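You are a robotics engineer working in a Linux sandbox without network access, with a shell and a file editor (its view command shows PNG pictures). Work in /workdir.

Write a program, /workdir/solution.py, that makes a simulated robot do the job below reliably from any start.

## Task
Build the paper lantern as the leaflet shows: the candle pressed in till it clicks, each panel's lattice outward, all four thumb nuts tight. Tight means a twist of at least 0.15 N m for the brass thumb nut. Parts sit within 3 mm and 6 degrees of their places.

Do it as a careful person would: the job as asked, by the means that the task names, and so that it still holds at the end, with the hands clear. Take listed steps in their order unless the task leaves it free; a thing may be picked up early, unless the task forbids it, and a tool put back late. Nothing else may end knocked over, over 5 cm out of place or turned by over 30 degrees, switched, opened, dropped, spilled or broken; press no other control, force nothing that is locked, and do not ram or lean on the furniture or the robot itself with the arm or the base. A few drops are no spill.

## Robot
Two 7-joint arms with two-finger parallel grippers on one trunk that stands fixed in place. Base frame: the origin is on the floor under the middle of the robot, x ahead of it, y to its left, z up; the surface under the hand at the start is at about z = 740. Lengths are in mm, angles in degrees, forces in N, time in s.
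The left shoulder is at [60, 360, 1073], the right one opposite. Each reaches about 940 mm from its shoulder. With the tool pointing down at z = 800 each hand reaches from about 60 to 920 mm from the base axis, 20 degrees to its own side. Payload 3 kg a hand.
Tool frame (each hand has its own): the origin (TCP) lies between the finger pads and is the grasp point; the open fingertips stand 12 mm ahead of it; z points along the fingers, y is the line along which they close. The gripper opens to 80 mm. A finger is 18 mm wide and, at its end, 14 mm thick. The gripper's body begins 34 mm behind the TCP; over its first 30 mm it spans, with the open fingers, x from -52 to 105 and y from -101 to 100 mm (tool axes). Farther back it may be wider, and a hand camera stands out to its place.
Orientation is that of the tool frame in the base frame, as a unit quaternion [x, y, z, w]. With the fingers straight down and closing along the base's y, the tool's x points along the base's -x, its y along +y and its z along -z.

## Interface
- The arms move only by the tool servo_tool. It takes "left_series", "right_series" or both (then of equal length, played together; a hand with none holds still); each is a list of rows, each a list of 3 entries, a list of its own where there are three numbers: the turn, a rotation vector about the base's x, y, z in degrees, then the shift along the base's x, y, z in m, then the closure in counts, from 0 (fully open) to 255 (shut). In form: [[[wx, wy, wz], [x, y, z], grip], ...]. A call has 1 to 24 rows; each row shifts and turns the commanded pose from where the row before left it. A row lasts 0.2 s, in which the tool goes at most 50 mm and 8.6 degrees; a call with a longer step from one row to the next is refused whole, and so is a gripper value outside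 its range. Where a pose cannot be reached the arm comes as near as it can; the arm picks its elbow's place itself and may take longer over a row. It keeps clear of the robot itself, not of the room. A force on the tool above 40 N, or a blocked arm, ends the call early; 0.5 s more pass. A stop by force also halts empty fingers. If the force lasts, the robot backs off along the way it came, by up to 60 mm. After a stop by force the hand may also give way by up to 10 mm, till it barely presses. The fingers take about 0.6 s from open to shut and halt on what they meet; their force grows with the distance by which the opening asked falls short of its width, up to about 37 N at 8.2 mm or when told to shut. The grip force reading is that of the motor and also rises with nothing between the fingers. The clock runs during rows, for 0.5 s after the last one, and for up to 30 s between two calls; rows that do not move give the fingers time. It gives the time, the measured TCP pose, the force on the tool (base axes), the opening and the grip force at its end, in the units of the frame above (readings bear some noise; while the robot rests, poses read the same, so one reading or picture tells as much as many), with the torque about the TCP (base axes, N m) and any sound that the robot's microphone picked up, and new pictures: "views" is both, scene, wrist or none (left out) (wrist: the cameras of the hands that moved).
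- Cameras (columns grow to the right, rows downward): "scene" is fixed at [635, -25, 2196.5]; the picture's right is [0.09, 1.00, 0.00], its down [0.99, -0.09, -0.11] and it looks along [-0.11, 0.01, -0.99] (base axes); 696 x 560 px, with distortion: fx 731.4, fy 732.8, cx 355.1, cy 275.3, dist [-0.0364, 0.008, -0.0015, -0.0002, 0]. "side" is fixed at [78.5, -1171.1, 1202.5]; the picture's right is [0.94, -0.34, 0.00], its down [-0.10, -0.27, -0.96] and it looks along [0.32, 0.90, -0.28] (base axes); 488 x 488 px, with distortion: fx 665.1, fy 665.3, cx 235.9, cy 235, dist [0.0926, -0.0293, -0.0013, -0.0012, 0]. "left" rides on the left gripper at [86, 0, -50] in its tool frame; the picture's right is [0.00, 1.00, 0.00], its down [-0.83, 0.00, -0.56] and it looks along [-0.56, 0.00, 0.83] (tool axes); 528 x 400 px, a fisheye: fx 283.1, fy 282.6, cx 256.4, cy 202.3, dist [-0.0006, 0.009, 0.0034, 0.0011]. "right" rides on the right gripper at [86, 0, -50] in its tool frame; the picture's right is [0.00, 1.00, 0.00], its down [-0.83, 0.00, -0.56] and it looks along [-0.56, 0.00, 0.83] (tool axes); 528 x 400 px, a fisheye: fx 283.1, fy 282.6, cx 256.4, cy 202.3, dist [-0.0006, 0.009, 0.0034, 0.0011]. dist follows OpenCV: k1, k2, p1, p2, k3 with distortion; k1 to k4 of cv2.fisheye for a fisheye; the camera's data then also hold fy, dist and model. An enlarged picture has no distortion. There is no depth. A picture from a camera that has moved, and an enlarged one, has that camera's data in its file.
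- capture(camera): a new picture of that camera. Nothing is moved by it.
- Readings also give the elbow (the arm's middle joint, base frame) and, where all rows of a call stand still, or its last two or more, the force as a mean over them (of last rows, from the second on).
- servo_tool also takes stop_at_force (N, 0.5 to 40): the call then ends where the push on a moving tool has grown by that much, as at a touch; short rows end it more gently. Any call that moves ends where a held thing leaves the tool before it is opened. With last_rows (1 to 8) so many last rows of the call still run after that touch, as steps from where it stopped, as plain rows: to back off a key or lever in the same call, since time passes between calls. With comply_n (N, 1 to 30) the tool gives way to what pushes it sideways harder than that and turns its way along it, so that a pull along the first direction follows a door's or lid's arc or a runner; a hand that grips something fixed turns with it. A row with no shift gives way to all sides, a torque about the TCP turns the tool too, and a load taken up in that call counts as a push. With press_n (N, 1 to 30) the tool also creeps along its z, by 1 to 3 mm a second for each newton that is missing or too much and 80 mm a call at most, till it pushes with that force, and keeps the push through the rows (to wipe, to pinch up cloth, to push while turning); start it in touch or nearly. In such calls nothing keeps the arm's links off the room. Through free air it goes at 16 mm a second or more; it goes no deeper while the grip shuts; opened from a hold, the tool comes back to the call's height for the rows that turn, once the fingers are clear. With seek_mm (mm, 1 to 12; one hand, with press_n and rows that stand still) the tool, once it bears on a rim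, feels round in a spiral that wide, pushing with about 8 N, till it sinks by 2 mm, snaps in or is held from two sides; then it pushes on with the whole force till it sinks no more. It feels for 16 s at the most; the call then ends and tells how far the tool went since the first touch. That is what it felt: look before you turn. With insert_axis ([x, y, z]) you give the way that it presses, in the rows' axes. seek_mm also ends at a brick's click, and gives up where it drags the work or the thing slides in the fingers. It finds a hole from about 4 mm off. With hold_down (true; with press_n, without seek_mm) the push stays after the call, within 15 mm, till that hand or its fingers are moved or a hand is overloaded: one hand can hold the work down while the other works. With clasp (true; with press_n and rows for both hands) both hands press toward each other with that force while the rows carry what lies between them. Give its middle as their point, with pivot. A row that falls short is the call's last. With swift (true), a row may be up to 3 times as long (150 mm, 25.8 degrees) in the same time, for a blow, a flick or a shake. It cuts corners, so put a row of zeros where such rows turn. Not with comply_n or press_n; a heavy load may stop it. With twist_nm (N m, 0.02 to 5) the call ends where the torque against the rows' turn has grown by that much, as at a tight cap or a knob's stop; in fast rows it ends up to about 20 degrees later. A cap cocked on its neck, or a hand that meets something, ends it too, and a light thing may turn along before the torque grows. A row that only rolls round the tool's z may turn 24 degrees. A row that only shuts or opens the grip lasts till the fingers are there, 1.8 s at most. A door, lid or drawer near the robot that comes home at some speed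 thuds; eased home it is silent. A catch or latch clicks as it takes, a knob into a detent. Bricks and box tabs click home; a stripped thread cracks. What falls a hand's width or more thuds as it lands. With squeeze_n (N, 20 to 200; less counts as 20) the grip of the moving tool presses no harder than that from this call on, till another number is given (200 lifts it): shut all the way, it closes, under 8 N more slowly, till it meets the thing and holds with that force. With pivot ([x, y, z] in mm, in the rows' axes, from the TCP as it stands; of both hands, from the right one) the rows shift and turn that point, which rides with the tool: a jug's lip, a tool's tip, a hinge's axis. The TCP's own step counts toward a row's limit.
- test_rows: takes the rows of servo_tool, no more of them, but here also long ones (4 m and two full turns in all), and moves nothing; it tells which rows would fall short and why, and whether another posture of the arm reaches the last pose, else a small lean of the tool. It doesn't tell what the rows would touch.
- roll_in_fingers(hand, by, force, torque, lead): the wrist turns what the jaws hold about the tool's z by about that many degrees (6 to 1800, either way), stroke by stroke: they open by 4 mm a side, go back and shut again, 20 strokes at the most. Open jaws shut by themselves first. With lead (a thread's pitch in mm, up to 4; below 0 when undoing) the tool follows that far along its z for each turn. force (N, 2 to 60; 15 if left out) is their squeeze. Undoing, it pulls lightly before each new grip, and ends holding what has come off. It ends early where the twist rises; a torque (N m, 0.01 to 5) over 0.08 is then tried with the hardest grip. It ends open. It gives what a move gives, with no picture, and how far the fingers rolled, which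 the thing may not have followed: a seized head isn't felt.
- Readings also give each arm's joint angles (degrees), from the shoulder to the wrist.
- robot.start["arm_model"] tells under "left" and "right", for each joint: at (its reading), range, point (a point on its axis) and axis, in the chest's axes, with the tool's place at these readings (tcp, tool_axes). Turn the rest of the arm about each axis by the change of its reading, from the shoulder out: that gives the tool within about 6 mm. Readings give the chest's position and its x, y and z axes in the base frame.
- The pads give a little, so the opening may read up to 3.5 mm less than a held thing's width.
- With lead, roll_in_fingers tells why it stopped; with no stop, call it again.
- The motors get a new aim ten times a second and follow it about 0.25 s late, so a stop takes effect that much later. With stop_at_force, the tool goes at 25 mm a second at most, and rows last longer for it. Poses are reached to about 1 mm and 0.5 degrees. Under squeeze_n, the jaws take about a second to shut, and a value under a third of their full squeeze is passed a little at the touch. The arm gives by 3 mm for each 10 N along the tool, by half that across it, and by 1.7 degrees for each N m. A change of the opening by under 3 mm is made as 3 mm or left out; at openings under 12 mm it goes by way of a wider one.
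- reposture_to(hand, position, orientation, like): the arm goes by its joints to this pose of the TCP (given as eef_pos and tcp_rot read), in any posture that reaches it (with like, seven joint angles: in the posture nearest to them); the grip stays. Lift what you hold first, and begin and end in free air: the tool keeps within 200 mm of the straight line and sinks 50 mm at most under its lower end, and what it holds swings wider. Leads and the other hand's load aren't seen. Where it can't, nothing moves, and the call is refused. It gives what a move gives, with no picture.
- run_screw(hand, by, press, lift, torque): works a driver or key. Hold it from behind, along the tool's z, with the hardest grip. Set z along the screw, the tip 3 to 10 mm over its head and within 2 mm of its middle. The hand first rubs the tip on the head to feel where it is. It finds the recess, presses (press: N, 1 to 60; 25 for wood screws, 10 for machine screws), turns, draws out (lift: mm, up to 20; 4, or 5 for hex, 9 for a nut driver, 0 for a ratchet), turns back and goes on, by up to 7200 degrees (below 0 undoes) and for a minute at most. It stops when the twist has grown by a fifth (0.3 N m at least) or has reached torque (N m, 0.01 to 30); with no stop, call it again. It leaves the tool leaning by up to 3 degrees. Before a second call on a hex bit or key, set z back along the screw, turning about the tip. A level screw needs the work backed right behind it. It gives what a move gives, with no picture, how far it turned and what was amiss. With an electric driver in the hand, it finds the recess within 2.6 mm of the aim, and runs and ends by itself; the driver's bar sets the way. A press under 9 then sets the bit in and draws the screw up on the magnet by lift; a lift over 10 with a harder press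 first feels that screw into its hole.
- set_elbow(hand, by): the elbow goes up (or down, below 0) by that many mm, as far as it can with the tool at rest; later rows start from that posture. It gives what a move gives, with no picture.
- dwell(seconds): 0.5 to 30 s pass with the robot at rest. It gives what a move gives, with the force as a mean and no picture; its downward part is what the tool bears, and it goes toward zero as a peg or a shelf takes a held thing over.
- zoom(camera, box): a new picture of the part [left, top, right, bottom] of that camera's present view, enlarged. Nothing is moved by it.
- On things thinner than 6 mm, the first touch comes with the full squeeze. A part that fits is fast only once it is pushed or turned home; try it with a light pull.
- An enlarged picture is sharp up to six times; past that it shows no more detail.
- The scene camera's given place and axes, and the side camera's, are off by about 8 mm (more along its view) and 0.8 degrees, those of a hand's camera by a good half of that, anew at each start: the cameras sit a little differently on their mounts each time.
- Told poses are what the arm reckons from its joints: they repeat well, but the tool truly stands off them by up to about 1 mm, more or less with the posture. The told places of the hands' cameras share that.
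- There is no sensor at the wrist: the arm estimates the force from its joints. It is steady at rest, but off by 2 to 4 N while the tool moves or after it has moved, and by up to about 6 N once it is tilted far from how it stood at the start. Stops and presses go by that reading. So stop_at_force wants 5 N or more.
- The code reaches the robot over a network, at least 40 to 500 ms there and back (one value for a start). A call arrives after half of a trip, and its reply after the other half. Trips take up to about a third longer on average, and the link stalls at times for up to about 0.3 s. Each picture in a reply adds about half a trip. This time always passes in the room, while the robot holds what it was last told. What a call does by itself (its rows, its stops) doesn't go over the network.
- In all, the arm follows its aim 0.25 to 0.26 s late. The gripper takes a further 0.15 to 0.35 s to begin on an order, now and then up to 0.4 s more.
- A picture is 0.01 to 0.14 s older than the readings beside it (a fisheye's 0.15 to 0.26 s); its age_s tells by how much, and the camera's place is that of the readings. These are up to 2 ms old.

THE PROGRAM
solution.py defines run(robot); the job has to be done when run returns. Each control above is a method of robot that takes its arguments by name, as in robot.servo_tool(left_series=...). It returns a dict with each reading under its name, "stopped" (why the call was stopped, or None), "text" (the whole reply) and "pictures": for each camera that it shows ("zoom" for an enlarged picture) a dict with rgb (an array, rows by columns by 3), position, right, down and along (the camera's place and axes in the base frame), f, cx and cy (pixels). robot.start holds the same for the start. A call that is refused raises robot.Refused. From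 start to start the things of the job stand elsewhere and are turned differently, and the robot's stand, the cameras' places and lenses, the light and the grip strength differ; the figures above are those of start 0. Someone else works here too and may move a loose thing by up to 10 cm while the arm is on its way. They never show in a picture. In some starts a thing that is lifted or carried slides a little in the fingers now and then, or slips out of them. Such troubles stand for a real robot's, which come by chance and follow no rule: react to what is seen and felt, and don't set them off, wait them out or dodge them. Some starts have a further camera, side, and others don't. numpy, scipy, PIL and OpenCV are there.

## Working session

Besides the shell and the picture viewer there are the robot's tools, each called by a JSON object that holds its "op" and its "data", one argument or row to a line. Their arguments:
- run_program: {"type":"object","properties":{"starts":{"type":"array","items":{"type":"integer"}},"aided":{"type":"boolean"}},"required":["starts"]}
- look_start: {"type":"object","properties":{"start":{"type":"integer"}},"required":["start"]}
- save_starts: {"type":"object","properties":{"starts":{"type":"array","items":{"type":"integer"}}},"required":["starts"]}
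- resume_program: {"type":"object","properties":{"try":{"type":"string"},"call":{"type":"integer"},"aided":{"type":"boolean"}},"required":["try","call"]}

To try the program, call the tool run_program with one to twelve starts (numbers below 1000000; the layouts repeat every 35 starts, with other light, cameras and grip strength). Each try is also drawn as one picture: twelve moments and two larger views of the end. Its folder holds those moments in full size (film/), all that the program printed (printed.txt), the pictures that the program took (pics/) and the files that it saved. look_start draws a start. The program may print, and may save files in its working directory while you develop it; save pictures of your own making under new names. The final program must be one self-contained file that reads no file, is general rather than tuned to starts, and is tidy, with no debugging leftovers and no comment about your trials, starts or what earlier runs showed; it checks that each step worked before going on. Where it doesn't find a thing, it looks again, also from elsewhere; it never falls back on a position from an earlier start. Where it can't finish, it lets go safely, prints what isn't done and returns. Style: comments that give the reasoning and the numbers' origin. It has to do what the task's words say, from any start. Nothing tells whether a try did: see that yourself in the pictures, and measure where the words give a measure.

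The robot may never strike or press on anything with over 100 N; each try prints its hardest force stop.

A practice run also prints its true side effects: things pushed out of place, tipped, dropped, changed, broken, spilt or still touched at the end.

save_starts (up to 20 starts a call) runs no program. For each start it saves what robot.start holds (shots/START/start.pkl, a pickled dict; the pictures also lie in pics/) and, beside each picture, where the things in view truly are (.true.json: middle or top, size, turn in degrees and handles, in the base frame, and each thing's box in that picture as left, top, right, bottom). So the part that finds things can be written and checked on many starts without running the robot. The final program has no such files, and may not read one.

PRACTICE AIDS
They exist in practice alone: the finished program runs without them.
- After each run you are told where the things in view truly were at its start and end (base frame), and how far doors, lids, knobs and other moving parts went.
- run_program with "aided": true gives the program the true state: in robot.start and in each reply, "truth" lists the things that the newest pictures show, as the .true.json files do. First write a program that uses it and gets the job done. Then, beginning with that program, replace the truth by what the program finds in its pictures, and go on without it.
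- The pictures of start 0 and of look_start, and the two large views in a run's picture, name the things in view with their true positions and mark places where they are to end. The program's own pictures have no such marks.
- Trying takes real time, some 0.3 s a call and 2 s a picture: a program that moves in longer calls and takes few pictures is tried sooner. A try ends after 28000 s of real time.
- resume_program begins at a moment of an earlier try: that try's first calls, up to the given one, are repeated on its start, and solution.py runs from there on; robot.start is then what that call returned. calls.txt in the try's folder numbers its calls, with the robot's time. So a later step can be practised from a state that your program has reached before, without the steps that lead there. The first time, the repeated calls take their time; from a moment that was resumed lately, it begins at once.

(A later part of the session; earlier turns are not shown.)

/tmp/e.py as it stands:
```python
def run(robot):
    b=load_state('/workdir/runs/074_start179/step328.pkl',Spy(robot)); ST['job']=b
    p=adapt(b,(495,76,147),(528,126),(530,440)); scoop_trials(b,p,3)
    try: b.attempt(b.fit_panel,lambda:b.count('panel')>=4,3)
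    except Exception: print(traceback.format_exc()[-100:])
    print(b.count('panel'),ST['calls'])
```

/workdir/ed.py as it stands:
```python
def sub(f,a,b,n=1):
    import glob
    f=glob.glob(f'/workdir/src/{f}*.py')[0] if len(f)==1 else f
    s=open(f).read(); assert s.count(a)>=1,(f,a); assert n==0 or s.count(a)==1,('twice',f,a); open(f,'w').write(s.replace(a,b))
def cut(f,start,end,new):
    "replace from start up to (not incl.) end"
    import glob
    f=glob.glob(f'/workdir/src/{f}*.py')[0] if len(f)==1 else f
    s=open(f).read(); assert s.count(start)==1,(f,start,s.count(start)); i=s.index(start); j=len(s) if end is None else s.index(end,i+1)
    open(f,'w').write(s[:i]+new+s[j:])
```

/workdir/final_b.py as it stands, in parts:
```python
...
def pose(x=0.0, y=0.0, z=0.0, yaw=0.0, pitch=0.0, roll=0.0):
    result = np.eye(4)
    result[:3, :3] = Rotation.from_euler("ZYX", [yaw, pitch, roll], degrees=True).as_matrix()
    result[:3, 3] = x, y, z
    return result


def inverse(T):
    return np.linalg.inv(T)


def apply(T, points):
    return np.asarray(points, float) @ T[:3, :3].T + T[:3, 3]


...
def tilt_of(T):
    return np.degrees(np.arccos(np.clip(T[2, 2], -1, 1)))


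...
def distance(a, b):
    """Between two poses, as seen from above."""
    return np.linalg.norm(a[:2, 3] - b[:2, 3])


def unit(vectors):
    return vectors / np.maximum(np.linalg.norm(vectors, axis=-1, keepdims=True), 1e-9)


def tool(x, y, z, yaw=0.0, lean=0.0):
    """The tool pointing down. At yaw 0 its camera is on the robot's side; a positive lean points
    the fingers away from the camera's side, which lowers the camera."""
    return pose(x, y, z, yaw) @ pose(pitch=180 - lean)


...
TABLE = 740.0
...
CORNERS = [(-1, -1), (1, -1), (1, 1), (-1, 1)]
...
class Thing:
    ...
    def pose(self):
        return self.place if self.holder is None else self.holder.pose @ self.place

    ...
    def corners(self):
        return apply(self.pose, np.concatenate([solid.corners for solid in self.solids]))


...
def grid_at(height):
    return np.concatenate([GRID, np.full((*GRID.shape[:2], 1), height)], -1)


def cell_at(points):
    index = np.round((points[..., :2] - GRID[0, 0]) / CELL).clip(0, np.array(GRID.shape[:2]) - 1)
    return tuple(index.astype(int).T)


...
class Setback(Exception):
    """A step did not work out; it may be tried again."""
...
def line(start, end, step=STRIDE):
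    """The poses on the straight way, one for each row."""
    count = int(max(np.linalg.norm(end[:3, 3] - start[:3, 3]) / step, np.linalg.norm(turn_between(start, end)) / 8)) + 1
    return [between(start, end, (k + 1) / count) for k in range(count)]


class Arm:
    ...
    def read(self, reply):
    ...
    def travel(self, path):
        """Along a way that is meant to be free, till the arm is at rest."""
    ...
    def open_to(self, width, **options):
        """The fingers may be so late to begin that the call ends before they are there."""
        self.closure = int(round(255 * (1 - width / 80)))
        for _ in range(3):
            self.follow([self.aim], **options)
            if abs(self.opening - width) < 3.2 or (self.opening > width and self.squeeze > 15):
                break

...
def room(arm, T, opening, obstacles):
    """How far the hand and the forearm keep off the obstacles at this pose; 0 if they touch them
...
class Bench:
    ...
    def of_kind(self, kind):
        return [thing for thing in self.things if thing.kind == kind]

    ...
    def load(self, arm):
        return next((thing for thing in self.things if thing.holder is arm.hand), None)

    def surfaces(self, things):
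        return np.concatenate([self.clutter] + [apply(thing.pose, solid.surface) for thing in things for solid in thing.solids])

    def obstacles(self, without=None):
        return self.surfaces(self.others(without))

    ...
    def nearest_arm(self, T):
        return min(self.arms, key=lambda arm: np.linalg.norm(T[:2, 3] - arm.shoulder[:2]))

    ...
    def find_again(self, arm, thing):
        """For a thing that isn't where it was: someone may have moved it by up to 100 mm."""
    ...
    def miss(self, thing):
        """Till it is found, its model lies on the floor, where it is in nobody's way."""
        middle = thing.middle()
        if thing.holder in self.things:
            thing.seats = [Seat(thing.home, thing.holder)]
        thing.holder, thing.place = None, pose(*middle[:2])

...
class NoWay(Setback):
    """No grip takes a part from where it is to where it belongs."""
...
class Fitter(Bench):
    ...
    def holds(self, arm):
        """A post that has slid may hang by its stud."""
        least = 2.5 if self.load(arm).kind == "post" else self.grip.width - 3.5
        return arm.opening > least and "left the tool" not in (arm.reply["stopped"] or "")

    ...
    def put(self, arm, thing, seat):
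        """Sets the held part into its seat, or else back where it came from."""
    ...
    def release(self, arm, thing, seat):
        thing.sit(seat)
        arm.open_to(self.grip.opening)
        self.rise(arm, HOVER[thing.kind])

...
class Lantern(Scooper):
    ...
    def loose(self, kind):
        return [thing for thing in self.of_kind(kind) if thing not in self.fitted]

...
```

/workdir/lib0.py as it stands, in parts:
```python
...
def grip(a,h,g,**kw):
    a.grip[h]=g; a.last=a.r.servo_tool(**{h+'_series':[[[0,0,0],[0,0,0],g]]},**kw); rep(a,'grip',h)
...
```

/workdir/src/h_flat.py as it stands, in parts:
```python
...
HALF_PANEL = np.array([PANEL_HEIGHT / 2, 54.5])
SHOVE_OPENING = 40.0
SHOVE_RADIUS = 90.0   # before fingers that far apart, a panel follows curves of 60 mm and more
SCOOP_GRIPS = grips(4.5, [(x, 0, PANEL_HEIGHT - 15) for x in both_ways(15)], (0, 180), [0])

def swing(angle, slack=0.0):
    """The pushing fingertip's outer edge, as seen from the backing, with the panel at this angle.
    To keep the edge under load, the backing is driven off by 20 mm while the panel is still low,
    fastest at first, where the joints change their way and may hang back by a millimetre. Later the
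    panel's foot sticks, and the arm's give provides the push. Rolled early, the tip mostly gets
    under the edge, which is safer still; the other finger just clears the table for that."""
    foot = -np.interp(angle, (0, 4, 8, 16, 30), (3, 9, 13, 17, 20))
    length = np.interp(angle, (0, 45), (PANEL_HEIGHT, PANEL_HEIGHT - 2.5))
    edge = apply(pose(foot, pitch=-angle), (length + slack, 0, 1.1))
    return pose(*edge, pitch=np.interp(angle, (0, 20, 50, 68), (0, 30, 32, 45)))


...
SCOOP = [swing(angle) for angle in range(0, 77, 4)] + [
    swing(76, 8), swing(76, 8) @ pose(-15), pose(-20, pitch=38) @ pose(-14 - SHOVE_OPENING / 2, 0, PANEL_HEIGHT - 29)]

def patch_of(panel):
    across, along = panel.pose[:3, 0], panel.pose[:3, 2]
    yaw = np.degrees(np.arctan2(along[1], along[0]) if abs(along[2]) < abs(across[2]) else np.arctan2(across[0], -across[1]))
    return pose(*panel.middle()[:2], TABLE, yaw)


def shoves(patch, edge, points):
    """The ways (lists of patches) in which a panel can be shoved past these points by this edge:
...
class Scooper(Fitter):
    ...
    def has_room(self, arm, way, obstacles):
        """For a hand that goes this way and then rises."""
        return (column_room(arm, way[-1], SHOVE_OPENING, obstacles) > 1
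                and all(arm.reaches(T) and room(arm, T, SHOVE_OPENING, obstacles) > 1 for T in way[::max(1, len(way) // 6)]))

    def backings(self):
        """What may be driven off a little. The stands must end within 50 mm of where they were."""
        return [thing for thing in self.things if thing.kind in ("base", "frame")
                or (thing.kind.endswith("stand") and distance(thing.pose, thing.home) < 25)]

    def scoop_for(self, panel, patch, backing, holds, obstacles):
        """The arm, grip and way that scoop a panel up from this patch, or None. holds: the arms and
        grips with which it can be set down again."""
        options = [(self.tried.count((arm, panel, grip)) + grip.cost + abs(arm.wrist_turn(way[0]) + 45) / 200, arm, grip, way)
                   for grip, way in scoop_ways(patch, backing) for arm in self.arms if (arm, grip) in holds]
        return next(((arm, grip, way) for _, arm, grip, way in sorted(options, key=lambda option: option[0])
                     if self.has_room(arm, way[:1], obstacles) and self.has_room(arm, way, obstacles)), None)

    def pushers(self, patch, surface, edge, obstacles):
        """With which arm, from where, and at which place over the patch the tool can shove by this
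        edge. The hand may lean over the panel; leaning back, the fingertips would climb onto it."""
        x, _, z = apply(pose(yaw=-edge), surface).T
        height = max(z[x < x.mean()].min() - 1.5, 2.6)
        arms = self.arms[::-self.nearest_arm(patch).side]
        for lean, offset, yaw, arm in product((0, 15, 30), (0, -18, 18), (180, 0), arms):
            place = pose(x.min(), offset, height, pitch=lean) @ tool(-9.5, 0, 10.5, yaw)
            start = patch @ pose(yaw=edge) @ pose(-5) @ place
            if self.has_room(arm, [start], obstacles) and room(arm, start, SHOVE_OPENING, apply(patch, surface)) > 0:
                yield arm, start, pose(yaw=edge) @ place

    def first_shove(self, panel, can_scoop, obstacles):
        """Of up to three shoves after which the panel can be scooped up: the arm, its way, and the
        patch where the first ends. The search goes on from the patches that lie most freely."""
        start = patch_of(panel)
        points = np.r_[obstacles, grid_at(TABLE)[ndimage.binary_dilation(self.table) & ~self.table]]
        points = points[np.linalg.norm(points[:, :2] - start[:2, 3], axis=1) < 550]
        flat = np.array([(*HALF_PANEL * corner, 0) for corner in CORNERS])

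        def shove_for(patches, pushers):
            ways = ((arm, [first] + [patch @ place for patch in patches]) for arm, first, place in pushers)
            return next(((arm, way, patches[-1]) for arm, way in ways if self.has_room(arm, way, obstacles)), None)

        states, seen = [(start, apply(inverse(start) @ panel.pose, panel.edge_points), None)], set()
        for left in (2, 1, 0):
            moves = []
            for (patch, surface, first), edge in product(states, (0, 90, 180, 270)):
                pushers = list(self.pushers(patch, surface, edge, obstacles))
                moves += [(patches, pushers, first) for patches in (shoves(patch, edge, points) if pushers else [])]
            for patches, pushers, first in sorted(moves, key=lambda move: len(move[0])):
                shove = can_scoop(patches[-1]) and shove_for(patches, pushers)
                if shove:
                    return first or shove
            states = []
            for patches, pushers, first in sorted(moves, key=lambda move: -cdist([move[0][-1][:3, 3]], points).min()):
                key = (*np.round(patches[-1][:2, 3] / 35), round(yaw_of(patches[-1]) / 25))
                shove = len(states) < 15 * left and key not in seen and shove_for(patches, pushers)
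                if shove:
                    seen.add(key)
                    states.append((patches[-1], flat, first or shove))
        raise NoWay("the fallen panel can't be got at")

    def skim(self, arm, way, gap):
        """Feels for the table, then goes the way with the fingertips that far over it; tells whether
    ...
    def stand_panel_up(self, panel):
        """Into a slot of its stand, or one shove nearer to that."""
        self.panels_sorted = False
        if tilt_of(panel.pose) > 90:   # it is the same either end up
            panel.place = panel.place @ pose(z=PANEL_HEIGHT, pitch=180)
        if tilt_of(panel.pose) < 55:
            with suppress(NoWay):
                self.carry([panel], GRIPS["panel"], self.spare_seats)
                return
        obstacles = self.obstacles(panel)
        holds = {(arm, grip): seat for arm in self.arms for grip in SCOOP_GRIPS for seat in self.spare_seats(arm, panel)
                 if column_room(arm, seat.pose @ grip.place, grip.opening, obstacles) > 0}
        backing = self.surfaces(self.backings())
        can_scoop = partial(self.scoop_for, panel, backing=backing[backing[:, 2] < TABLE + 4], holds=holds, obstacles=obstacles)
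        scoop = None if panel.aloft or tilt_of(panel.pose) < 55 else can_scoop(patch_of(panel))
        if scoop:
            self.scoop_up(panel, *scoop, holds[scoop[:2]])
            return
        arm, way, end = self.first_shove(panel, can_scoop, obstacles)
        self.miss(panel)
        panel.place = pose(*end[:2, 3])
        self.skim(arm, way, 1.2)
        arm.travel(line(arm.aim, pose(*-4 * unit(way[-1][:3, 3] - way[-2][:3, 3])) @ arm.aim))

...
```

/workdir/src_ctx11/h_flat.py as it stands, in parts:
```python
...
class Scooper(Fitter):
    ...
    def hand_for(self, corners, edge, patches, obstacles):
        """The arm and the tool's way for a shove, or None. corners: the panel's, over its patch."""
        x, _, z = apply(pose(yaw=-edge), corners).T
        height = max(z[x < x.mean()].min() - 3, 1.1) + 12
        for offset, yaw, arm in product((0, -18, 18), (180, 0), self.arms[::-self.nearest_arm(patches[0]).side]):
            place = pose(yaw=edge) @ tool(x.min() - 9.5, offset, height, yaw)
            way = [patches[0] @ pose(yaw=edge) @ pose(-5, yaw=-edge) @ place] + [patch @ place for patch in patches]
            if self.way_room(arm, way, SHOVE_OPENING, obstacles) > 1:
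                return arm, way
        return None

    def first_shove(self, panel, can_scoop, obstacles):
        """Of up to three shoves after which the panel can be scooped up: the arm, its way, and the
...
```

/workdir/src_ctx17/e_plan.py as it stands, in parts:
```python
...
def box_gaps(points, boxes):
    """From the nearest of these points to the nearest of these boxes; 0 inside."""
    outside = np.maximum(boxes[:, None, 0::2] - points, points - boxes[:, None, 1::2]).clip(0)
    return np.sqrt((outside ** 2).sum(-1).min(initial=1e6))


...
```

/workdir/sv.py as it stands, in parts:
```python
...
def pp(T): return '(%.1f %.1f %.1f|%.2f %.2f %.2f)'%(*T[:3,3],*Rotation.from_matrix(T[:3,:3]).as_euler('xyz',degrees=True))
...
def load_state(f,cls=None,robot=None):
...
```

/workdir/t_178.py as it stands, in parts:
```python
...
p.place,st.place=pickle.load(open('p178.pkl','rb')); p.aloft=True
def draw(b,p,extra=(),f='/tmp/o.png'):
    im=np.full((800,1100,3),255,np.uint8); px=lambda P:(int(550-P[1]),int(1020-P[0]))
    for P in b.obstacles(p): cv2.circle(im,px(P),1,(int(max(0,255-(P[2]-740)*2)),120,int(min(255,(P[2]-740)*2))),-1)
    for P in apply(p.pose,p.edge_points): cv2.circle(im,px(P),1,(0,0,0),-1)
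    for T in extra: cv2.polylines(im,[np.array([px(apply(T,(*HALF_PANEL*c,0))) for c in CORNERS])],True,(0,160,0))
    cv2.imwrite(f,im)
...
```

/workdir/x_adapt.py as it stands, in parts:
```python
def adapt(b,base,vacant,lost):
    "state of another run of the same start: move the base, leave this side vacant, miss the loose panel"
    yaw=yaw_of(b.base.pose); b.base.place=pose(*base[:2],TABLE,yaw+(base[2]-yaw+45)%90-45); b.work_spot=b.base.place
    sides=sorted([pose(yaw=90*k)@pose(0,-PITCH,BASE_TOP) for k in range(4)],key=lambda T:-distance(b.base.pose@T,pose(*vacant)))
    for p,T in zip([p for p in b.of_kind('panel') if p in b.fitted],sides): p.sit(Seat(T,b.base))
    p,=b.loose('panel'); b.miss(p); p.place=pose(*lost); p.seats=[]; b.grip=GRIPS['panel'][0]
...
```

View /tmp/m.png

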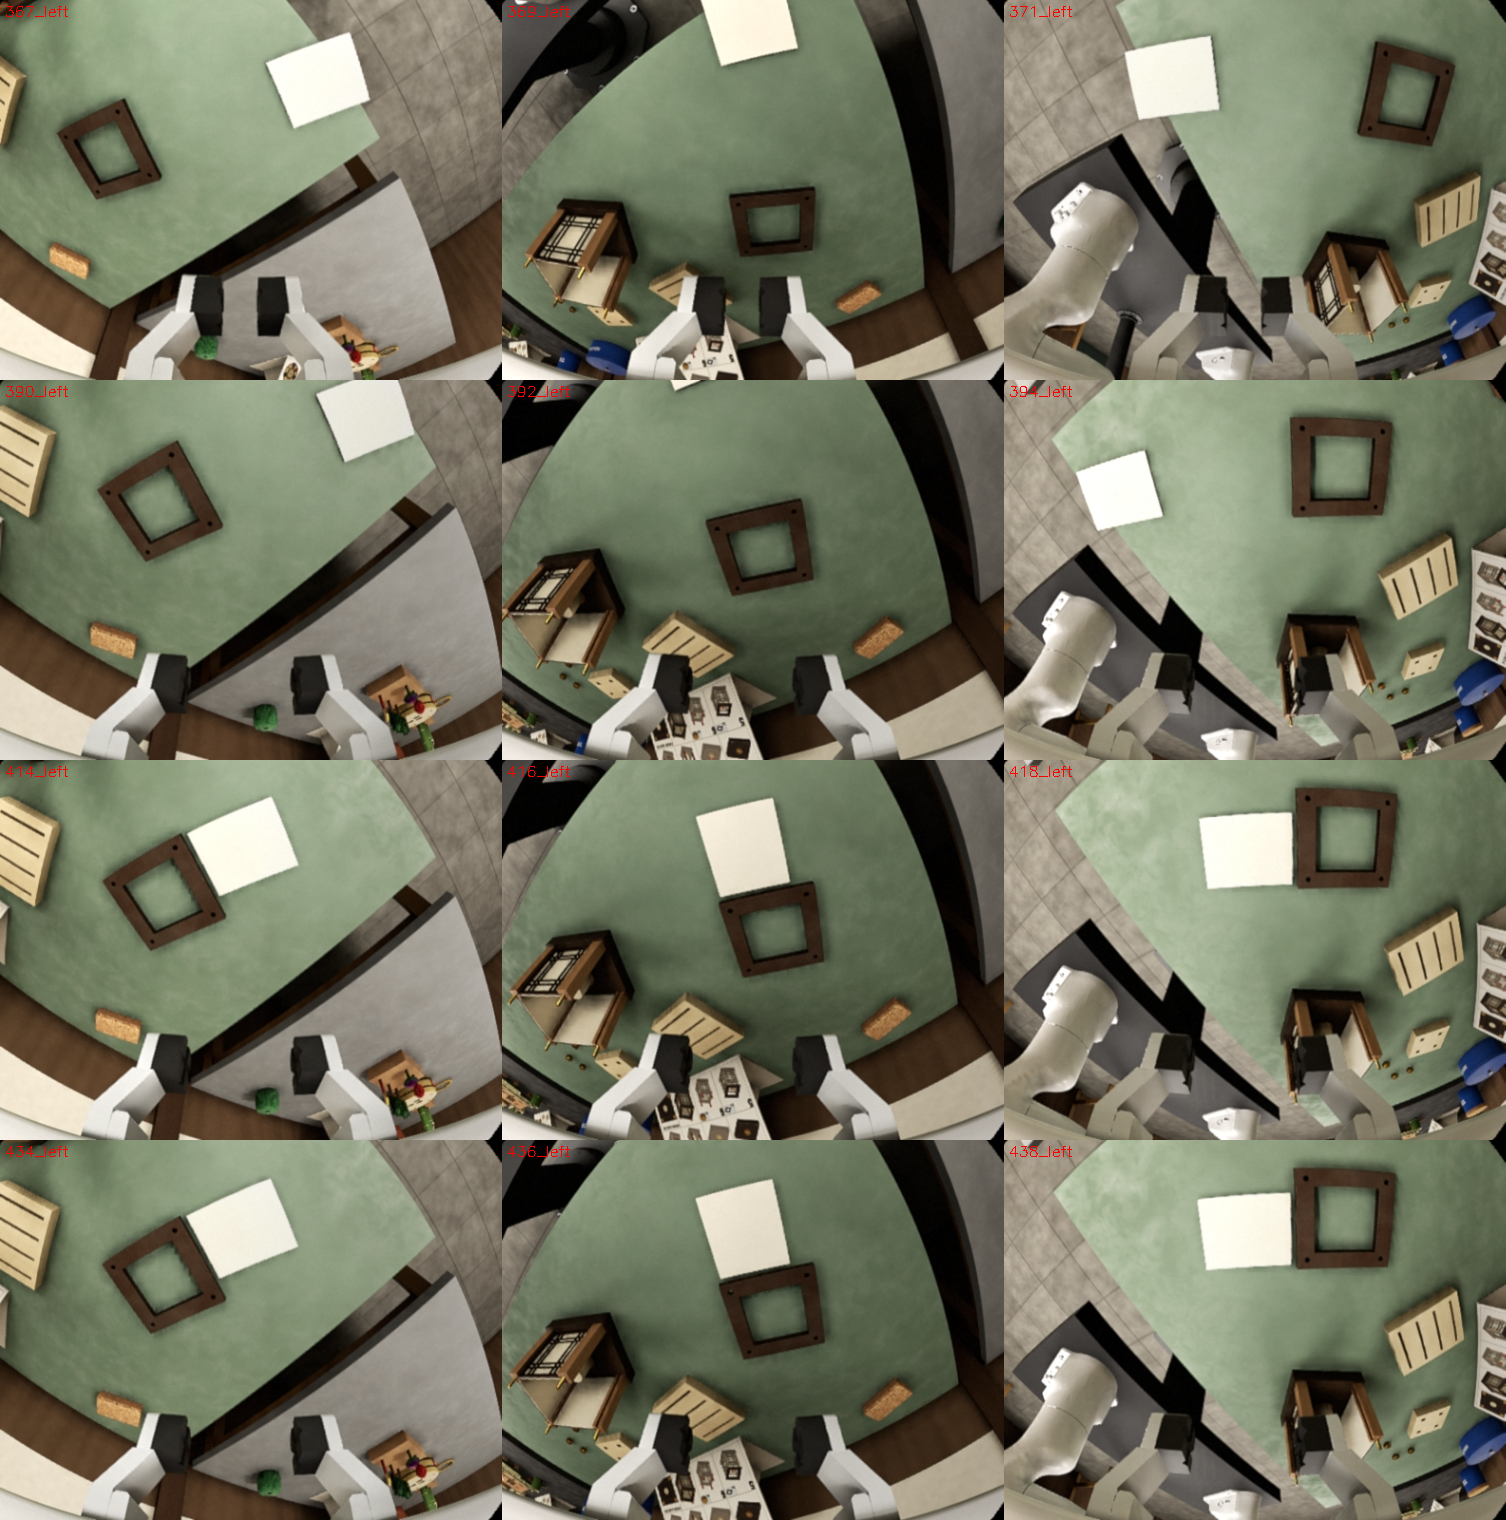

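```bash
cd /workdir && python3 - <<'X'
from ed import sub,cut
f='src/h_flat.py'
sub(f,'''    To keep the edge under load, the backing is driven off by 20 mm while the panel is still low,
    fastest at first, where the joints change their way and may hang back by a millimetre. Later the
    panel's foot sticks, and the arm's give provides the push. Rolled early, the tip mostly gets
    under the edge, which is safer still; the other finger just clears the table for that."""
    foot = -np.interp(angle, (0, 4, 8, 16, 30), (3, 9, 13, 17, 20))
''','''    To keep the edge under load, the backing is driven off while the panel is still low, fastest
    at first, where the joints change their way and may hang back by a millimetre. Later the panel's
    foot sticks, and the arm's give provides the push. Rolled early, the tip mostly gets under the
    edge, which is safer still; the other finger just clears the table for that."""
    foot = -np.interp(angle, (0, 4, 8, 30), (3, 6, 8, DRIVE))
''')
sub(f,"pose(-20, pitch=38)","pose(-DRIVE, pitch=38)")
sub(f,'''SCOOP_GRIPS =''','''DRIVE = 13.0          # how far the backing is driven off
SCOOP_GRIPS =''')
cut(f,'    def backings(self):','    def scoop_for(','''    def backings(self):
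        """The friction that lifts the panel's edge grows with the push that its backing withstands.
        So the lantern is best and the frame too light. The stand must end within 50 mm of where it was."""
        return [self.base] + [stand for stand in self.of_kind("panel stand") if distance(stand.pose, stand.home) < 28]

''')
cut(f,'    def pushers(self','    def first_shove(','''    def pushers(self, patch, surface, edge, obstacles):
        """With which arm, from where, and at which place over the patch the tool can shove by this
        edge. The hand may lean over the panel; leaning back, the fingertips would climb onto it. They
        stay low, or else over what the edge lies on; a panel that slopes meets leaning fingers early."""
        x, _, z = apply(pose(yaw=-edge), surface).T
        heights = sorted({round(max(z[x < x.mean()].min() - 1.5, 2.6), 1), round(z[x < x.min() + 5].min() + 2.6, 1)})
        arms, ahead, body = self.arms[::-self.nearest_arm(patch).side], patch @ pose(yaw=edge), apply(patch, surface)
        for height, lean, offset, yaw, arm in product(heights, (0, 15, 30), (0, -18, 18), (180, 0), arms):
            for short in range(0, 21, 4):
                place = pose(x.min() - short, offset, height, pitch=lean) @ tool(-9.5, 0, 10.5, yaw)
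                start = ahead @ pose(-5) @ place
                if room(arm, start, SHOVE_OPENING, body) > 0:
                    if self.has_room(arm, [start], obstacles):
                        yield arm, start, pose(yaw=edge) @ place
                    break

''')
s=open(f).read(); a=s.index('        backing = self.surfaces(self.backings())')
s=s[:a]+'''        for backing in self.backings():
            foot = self.surfaces([backing])
            can_scoop = partial(self.scoop_for, panel, backing=foot[foot[:, 2] < TABLE + 4], holds=holds, obstacles=obstacles)
            scoop = None if panel.aloft or tilt_of(panel.pose) < 55 else can_scoop(patch_of(panel))
            if scoop:
                return self.scoop_up(panel, *scoop, holds[scoop[:2]], backing)
            shove = self.first_shove(panel, can_scoop, obstacles)
            if shove:
                return self.shove(panel, *shove)
        raise NoWay("the fallen panel can't be got at")

    def shove(self, panel, arm, way, end):
        self.miss(panel)
        panel.place = pose(*end[:2, 3])
        self.skim(arm, way, 1.2)
        arm.travel(line(arm.aim, pose(*-4 * unit(way[-1][:3, 3] - way[-2][:3, 3])) @ arm.aim))

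    def scoop_up(self, panel, arm, grip, way, seat, backing):
        self.tried.append((arm, panel, grip))
        self.miss(panel)
        if self.skim(arm, way, -0.6):
            backing.pose = pose(*0.7 * DRIVE * unit((way[1] - way[0])[:3, 3])) @ backing.pose
            arm.open_to(0, squeeze_n=200)
        if not 2.5 < arm.opening < grip.width + 3.5:
            arm.open_to(SHOVE_OPENING)
            raise Setback("the fallen panel did not come up")
        panel.holder, panel.place, panel.aloft = arm.hand, inverse(grip.place), False
        self.grip, self.origin, panel.seats = grip, seat, [seat]
        arm.travel(line(arm.aim, arm.aim @ pose(z=-25), 8))
        self.find_again(arm, backing)
        self.put(arm, panel, seat)
        self.release(arm, panel, seat)
'''
s=s.replace('''        raise NoWay("the fallen panel can't be got at")

    def skim''','''        return None

    def skim''').replace('''patch where the first ends. The search''','''patch where the first ends; or None. The search''')
open(f,'w').write(s)
X
cat tw.py | head -20; nproc
cat > t_cov2.py <<'X'
# offline: share of flat and leaning panel places that the planner solves
from sv import *
import tw,pickle
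def states():
    S=[]
    for f in sorted(glob.glob('runs/07[24]_start*/step*.pkl')+glob.glob('runs/066_start*/step*.pkl')):
        D=pickle.load(open(f,'rb')); T=D['things']
        n=sum(t[0]=='panel' and t[4] for t in T)
        if sum(t[0]=='post' and t[4] for t in T)==4 and n<4 and all(t[3] is not None for t in T if t[0]=='panel'): S.append(f)
    return S
def case(k):
    rng=np.random.default_rng(k); f=S[rng.integers(len(S))]; b=load_state(f)
    st=b.of_kind('panel stand')[0]; p=rng.choice([q for q in b.of_kind('panel') if q.holder is st]); p.holder=None; p.place=pose()
    others=b.obstacles(p); mid=pose(-64.5,0,2.25,90,0,90)
    for _ in range(5000):
        if k%2:
            c=st.pose[:2,3]+rng.uniform(0.15,1)*(b.base.pose[:2,3]-st.pose[:2,3])+rng.normal(0,90,2); T=pose(*c,740,rng.uniform(0,360))
        else:
            sup=[st,st,st,b.of_kind('frame')[0]][rng.integers(4)]; side=90*rng.integers(4); E=sup.pose@pose(yaw=side); C=apply(inverse(E),sup.corners()); h=C[:,2].max()
            inpl=pose(rng.uniform(10,55),rng.uniform(-60,60),0,rng.choice([0,90])+rng.normal(0,15)); far=apply(inpl,[(*HALF_PANEL*q,0) for q in CORNERS])[:,0]
            if far.min()>-2: continue
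            T=E@pose(C[:,0].max(),0,h,pitch=np.degrees(np.arcsin(h/far.max())))@inpl
        l=apply(inverse(T),others)
        if not ((abs(l[:,0])<65)&(abs(l[:,1])<55)&(l[:,2]>(-1 if k%2 else .3))).any() and b.table[cell_at(apply(T,[(*HALF_PANEL*q,0) for q in CORNERS]))].all(): break
    p.place=T@mid; p.aloft=not k%2; return f,b,p
def solve(b,p):
    b.use=lambda a:a; E=[]; B=[]
    for a in b.arms: a.would_follow=lambda *x:True; a.travel=lambda x:None
    b.skim=lambda *a:True; b.scoop_up=lambda p,*a: (b.fitted.append(p),B.append(a[-1].kind[0]))
    fs=b.first_shove
    def first(*a):
        r=fs(*a)
        if r: E.append(r[2])
        return r
    b.first_shove=first
    for k in range(6):
        try: b.stand_panel_up(p)
        except NoWay: return -1-k,E,''
        if p in b.fitted: return k,E,B[0]
        p.place=E[-1]@pose(-64.5,0,2.25,90,0,90); p.aloft=False
    return 9,E,''
def one(k):
    f,b,p=case(k); t=time.time(); n=len(b.loose('panel')); r,E,B=solve(b,p)
    return k,r,B,n,round(time.time()-t)
S=states()
if __name__=='__main__':
    from multiprocessing import Pool
    R=Pool(2).map(one,range(int(sys.argv[1]),int(sys.argv[2])),1); print(len(S),' '.join('%d:%d%s/n%d/%ds'%r for r in R))
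    for o in (0,1): print('flat' if o else 'leaning',np.unique([r[1] for r in R if r[0]%2==o],return_counts=True))
X
cat > /tmp/t.py <<'X'
import sys; sys.path.insert(0,'/workdir')
from t_178 import *
from t_cov2 import solve
t=time.time(); r,E,B=solve(b,p); print(r,B,[pp(e) for e in E],time.time()-t)
X
python3 /tmp/t.py; time timeout 550 python3 t_cov2.py 0 40
```

```text
from dev import *
exec(source())
from truth import things as _things
def tworld(i):
    W=[]; T=_things(i); 
    for t in T:
        x,y,z=t['centre']; n=t['name']; a=t['yaw']
        if n=='lantern base': W.append(Thing('base',pose(x,y,740,a)))
        if n=='lantern top frame': W.append(Thing('frame',pose(x,y,740,a)))
        if n=='brass thumb nut': W.append(Thing('nut',pose(x,y,740,a)))
        if n=='lantern post': W.append(Thing('post',pose(x,y,768,a)))
        if n=='paper panel': W.append(Thing('panel',pose(x,y,748,a)))
        if n=='candle': W.append(Thing('candle',pose(x,y,758,a+180)@pose(pitch=90)@pose(z=-27.5)))
    for k,n,m in (('post stand','lantern post',0),('panel stand','paper panel',0)):
        P=[t for t in T if t['name']==n]; c=np.mean([t['centre'] for t in P],0)
        W.append(Thing(k,pose(c[0],c[1],740,P[0]['yaw'])))
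    return W
def draw(view,things,scale=1):
    im=np.clip(view.rgb,0,255).astype(np.uint8)[:,:,::-1].copy()
    if scale!=1: im=cv2.resize(im,None,fx=scale,fy=scale,interpolation=cv2.INTER_CUBIC)
2
2 b ['(625.6 -97.4 740.0|0.00 0.00 -58.08)', '(560.6 -39.6 740.0|0.00 0.00 141.92)'] 41.8043737411499
Still running in the background as job /tmp/bash_jobs.1000/146445260e24 (pid 21192).
```

```bash
cd /workdir; J=/tmp/bash_jobs.1000/146445260e24; cat $J/rc; tail -5 $J/stdout; tail -5 $J/stderr; pgrep -fa t_cov2
```

```text
124
def draw(view,things,scale=1):
    im=np.clip(view.rgb,0,255).astype(np.uint8)[:,:,::-1].copy()
    if scale!=1: im=cv2.resize(im,None,fx=scale,fy=scale,interpolation=cv2.INTER_CUBIC)
2
2 b ['(625.6 -97.4 740.0|0.00 0.00 -58.08)', '(560.6 -39.6 740.0|0.00 0.00 141.92)'] 41.8043737411499

real	9m10.015s
user	0m0.830s
sys	0m0.152s
```

```bash
cd /workdir && cat > /tmp/t.py <<'X'
import sys; sys.path.insert(0,'/workdir')
from t_178 import *
from t_cov2 import solve
import cProfile,pstats
cProfile.run('r=solve(b,p)','/tmp/prof'); print(r[0],r[2]); pstats.Stats('/tmp/prof').sort_stats('cumtime').print_stats(22)
X
OMP_NUM_THREADS=1 timeout 300 python3 /tmp/t.py | tail -32 | cut -c1-130; sed -n 1,62p src/a_geometry.py
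```

```text
Wed Dec 30 12:23:07 2026    /tmp/prof

         6716000 function calls (6715616 primitive calls) in 38.151 seconds

   Ordered by: cumulative time
   List reduced from 209 to 22 due to restriction <22>

   ncalls  tottime  percall  cumtime  percall filename:lineno(function)
        1    0.000    0.000   38.150   38.150 {built-in method builtins.exec}
        1    0.000    0.000   38.150   38.150 <string>:1(<module>)
        1    0.000    0.000   38.150   38.150 /workdir/t_cov2.py:26(solve)
        3    0.002    0.001   38.150   12.717 <string>:2443(stand_panel_up)
        2    0.006    0.003   37.336   18.668 /workdir/t_cov2.py:31(first)
        2    0.012    0.006   37.330   18.665 <string>:2400(first_shove)
     1438    0.085    0.000   34.454    0.024 <string>:2384(pushers)
     3953    0.021    0.000   33.424    0.008 <string>:2366(has_room)
    17845    6.813    0.000   33.079    0.002 <string>:1014(room)
     4241    0.080    0.000   28.836    0.007 <string>:1032(column_room)
    17629    6.787    0.000   13.968    0.001 <string>:1008(box_gaps)
   326776   10.030    0.000   10.030    0.000 {method 'reduce' of 'numpy.ufunc' objects}
    38688    0.045    0.000    6.259    0.000 {method 'sum' of 'numpy.ndarray' objects}
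     1655    0.006    0.000    5.323    0.003 {built-in method builtins.all}
     2915    0.013    0.000    5.317    0.002 <string>:2369(<genexpr>)
    17629    0.440    0.000    2.456    0.000 <string>:920(fork)
    62867    1.594    0.000    2.206    0.000 <string>:23(pose)
     2233    0.001    0.000    1.705    0.001 {built-in method builtins.next}
       55    0.000    0.000    1.579    0.029 <string>:2408(shove_for)
       81    0.001    0.000    1.578    0.019 <string>:2410(<genexpr>)


"""Builds the paper lantern: candle, four posts, four panels, top frame, four thumb nuts.

The program keeps a model of every part (a few convex solids each). The hand cameras find the
parts by matching that model to their pictures, first coarsely by colour, then by edges. The same
model serves to choose grips that the arm can reach and that keep the hand off everything else.
Lengths are in mm, angles in degrees, forces in N; a pose is a 4 x 4 matrix.
"""
from contextlib import contextmanager, suppress
from functools import partial
from itertools import islice, product, takewhile

import cv2
import numpy as np
from scipy import ndimage
from scipy.spatial.distance import cdist
from scipy.spatial.transform import Rotation

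# ---------------------------------------------------------------------------------------------
# Poses
# ---------------------------------------------------------------------------------------------


def pose(x=0.0, y=0.0, z=0.0, yaw=0.0, pitch=0.0, roll=0.0):
    result = np.eye(4)
    result[:3, :3] = Rotation.from_euler("ZYX", [yaw, pitch, roll], degrees=True).as_matrix()
    result[:3, 3] = x, y, z
    return result


def inverse(T):
    return np.linalg.inv(T)


def apply(T, points):
    return np.asarray(points, float) @ T[:3, :3].T + T[:3, 3]


def raised(T, height):
    return pose(z=height) @ T


def turned(T, yaw):
    """About the vertical through its own origin."""
    return pose(*T[:3, 3], yaw) @ pose(*-T[:3, 3]) @ T


def yaw_of(T):
    return np.degrees(np.arctan2(T[1, 0], T[0, 0]))


def tilt_of(T):
    return np.degrees(np.arccos(np.clip(T[2, 2], -1, 1)))


def turn_between(start, end):
    """The rotation vector (degrees, base axes) that turns one pose into the other."""
    return Rotation.from_matrix(end[:3, :3] @ start[:3, :3].T).as_rotvec(degrees=True)


def distance(a, b):
    """Between two poses, as seen from above."""
    return np.linalg.norm(a[:2, 3] - b[:2, 3])
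```

```bash
cd /workdir && python3 - <<'X'
from ed import sub,cut
f='src/h_flat.py'
sub(f,'''                pushers = list(self.pushers(patch, surface, edge, obstacles))
                moves += [(patches, pushers, first) for patches in (shoves(patch, edge, points) if pushers else [])]
''','''                ways = list(shoves(patch, edge, points))
                shared = tee(self.pushers(patch, surface, edge, obstacles), len(ways))   # worked out only when needed
                moves += [(patches, pushers, first) for patches, pushers in zip(ways, shared)]
''')
sub('src/a_geometry.py','product, takewhile','product, takewhile, tee')
sub('src/e_plan.py','np.sqrt((outside ** 2).sum(-1).min(initial=1e6))','np.sqrt(np.einsum("bpk,bpk->bp", outside, outside).min(initial=1e6))')
sub('t_cov2.py',"    return k,r,B,n,round(time.time()-t)","    print('%d:%d%s/n%d/%ds'%(k,r,B,n,time.time()-t),end=' ',flush=True); return k,r,B,n,round(time.time()-t)")
sub('t_cov2.py',"; print(len(S),' '.join('%d:%d%s/n%d/%ds'%r for r in R))","; print()")
X
export OMP_NUM_THREADS=1 OPENBLAS_NUM_THREADS=1; timeout 100 python3 /tmp/t.py | head -16 | cut -c1-130; timeout 400 python3 t_cov2.py 0 48
```

```text
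2 b
Wed Dec 30 12:23:29 2026    /tmp/prof

         1145581 function calls (1145197 primitive calls) in 4.698 seconds

   Ordered by: cumulative time
   List reduced from 213 to 22 due to restriction <22>

   ncalls  tottime  percall  cumtime  percall filename:lineno(function)
        1    0.000    0.000    4.698    4.698 {built-in method builtins.exec}
        1    0.000    0.000    4.698    4.698 <string>:1(<module>)
        1    0.000    0.000    4.698    4.698 /workdir/t_cov2.py:26(solve)
        3    0.002    0.001    4.697    1.566 <string>:2444(stand_panel_up)
        2    0.007    0.003    3.638    1.819 /workdir/t_cov2.py:31(first)
        2    0.014    0.007    3.631    1.816 <string>:2400(first_shove)
     1727    0.633    0.000    2.632    0.002 <string>:1014(room)
1:1b/n1/0s 0:2b/n4/4s 3:1b/n4/0s 4:1b/n4/0s 2:-1/n1/6s 5:2b/n2/3s 6:-1/n4/24s 8:3b/n1/9s 9:1b/n3/0s 10:-1/n3/2s 7:-1/n2/42s 11:3b/n3/10s 12:2b/n3/8s 14:1b/n1/0s 13:3b/n3/10s 15:3b/n4/6s 17:-1/n3/2s 18:-1/n3/0s 19:-1/n1/2s 20:-1/n3/0s 21:2b/n3/4s 22:-1/n4/0s 23:-1/n1/1s 16:-1/n3/18s 25:1b/n2/0s 26:2b/n3/9s 24:-1/n2/15s 27:-1/n4/11s 29:2b/n3/3s 28:5b/n3/24s 30:-1/n2/13s 32:2b/n1/3s 33:2b/n1/2s 31:3b/n2/10s 34:2b/n2/2s 35:3b/n2/6s 37:1b/n4/0s 36:3b/n2/9s 38:-1/n4/7s 39:3b/n3/6s 41:1b/n3/0s 42:2p/n3/9s 43:-1/n2/0s 40:2p/n4/20s 44:2b/n2/7s 46:-1/n2/0s 47:2b/n3/3s 45:1p/n4/4s 
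leaning (array([-1,  1,  2,  3,  5]), array([11,  2,  8,  2,  1]))
flat (array([-1,  1,  2,  3]), array([6, 7, 5, 6]))
```

```bash
cd /workdir && cat > t_cov3.py <<'X'
from t_cov2 import *
ims=[]
for k in map(int,sys.argv[1:]):
    f,b,p=case(k); im=np.full((760,900,3),255,np.uint8); px=lambda P:(int(600-P[1]),int(980-P[0]))
    for P in grid_at(TABLE)[ndimage.binary_dilation(b.table)&~b.table]: cv2.circle(im,px(P),1,(0,160,0),-1)
    O=b.obstacles(p)
    for P in O: cv2.circle(im,px(P),2,(int(max(0,255-(P[2]-740)*2)),120,int(min(255,(P[2]-740)*2))),-1)
    for P in apply(p.pose,p.edge_points): cv2.circle(im,px(P),2,(0,0,0),-1)
    start=patch_of(p); surface=apply(inverse(start)@p.pose,p.edge_points); pts=np.r_[O,grid_at(TABLE)[ndimage.binary_dilation(b.table)&~b.table]]
    for edge in (0,90,180,270):
        P=list(b.pushers(start,surface,edge,O)); W=list(shoves(start,edge,pts))
        cv2.putText(im,f'{len(P)}/{len(W)}',px(apply(start@pose(yaw=edge),(-85,0,0))+[0,35,0]),0,.9,(0,0,200),2)
    cv2.putText(im,f'{k} tilt {tilt_of(p.pose):.0f}',(10,740),0,1.2,(0,0,0),2)
    ims.append(cv2.resize(im,None,fx=.44,fy=.44,interpolation=cv2.INTER_AREA))
while len(ims)%4: ims.append(ims[0]*0)
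cv2.imwrite('/tmp/o.png',np.vstack([np.hstack(ims[i:i+4]) for i in range(0,len(ims),4)]))
X
OMP_NUM_THREADS=1 timeout 400 python3 t_cov3.py 2 6 10 16 18 20 22 24 30 38 46 7 17 19 23 27 43
```

```text
(no output)
```

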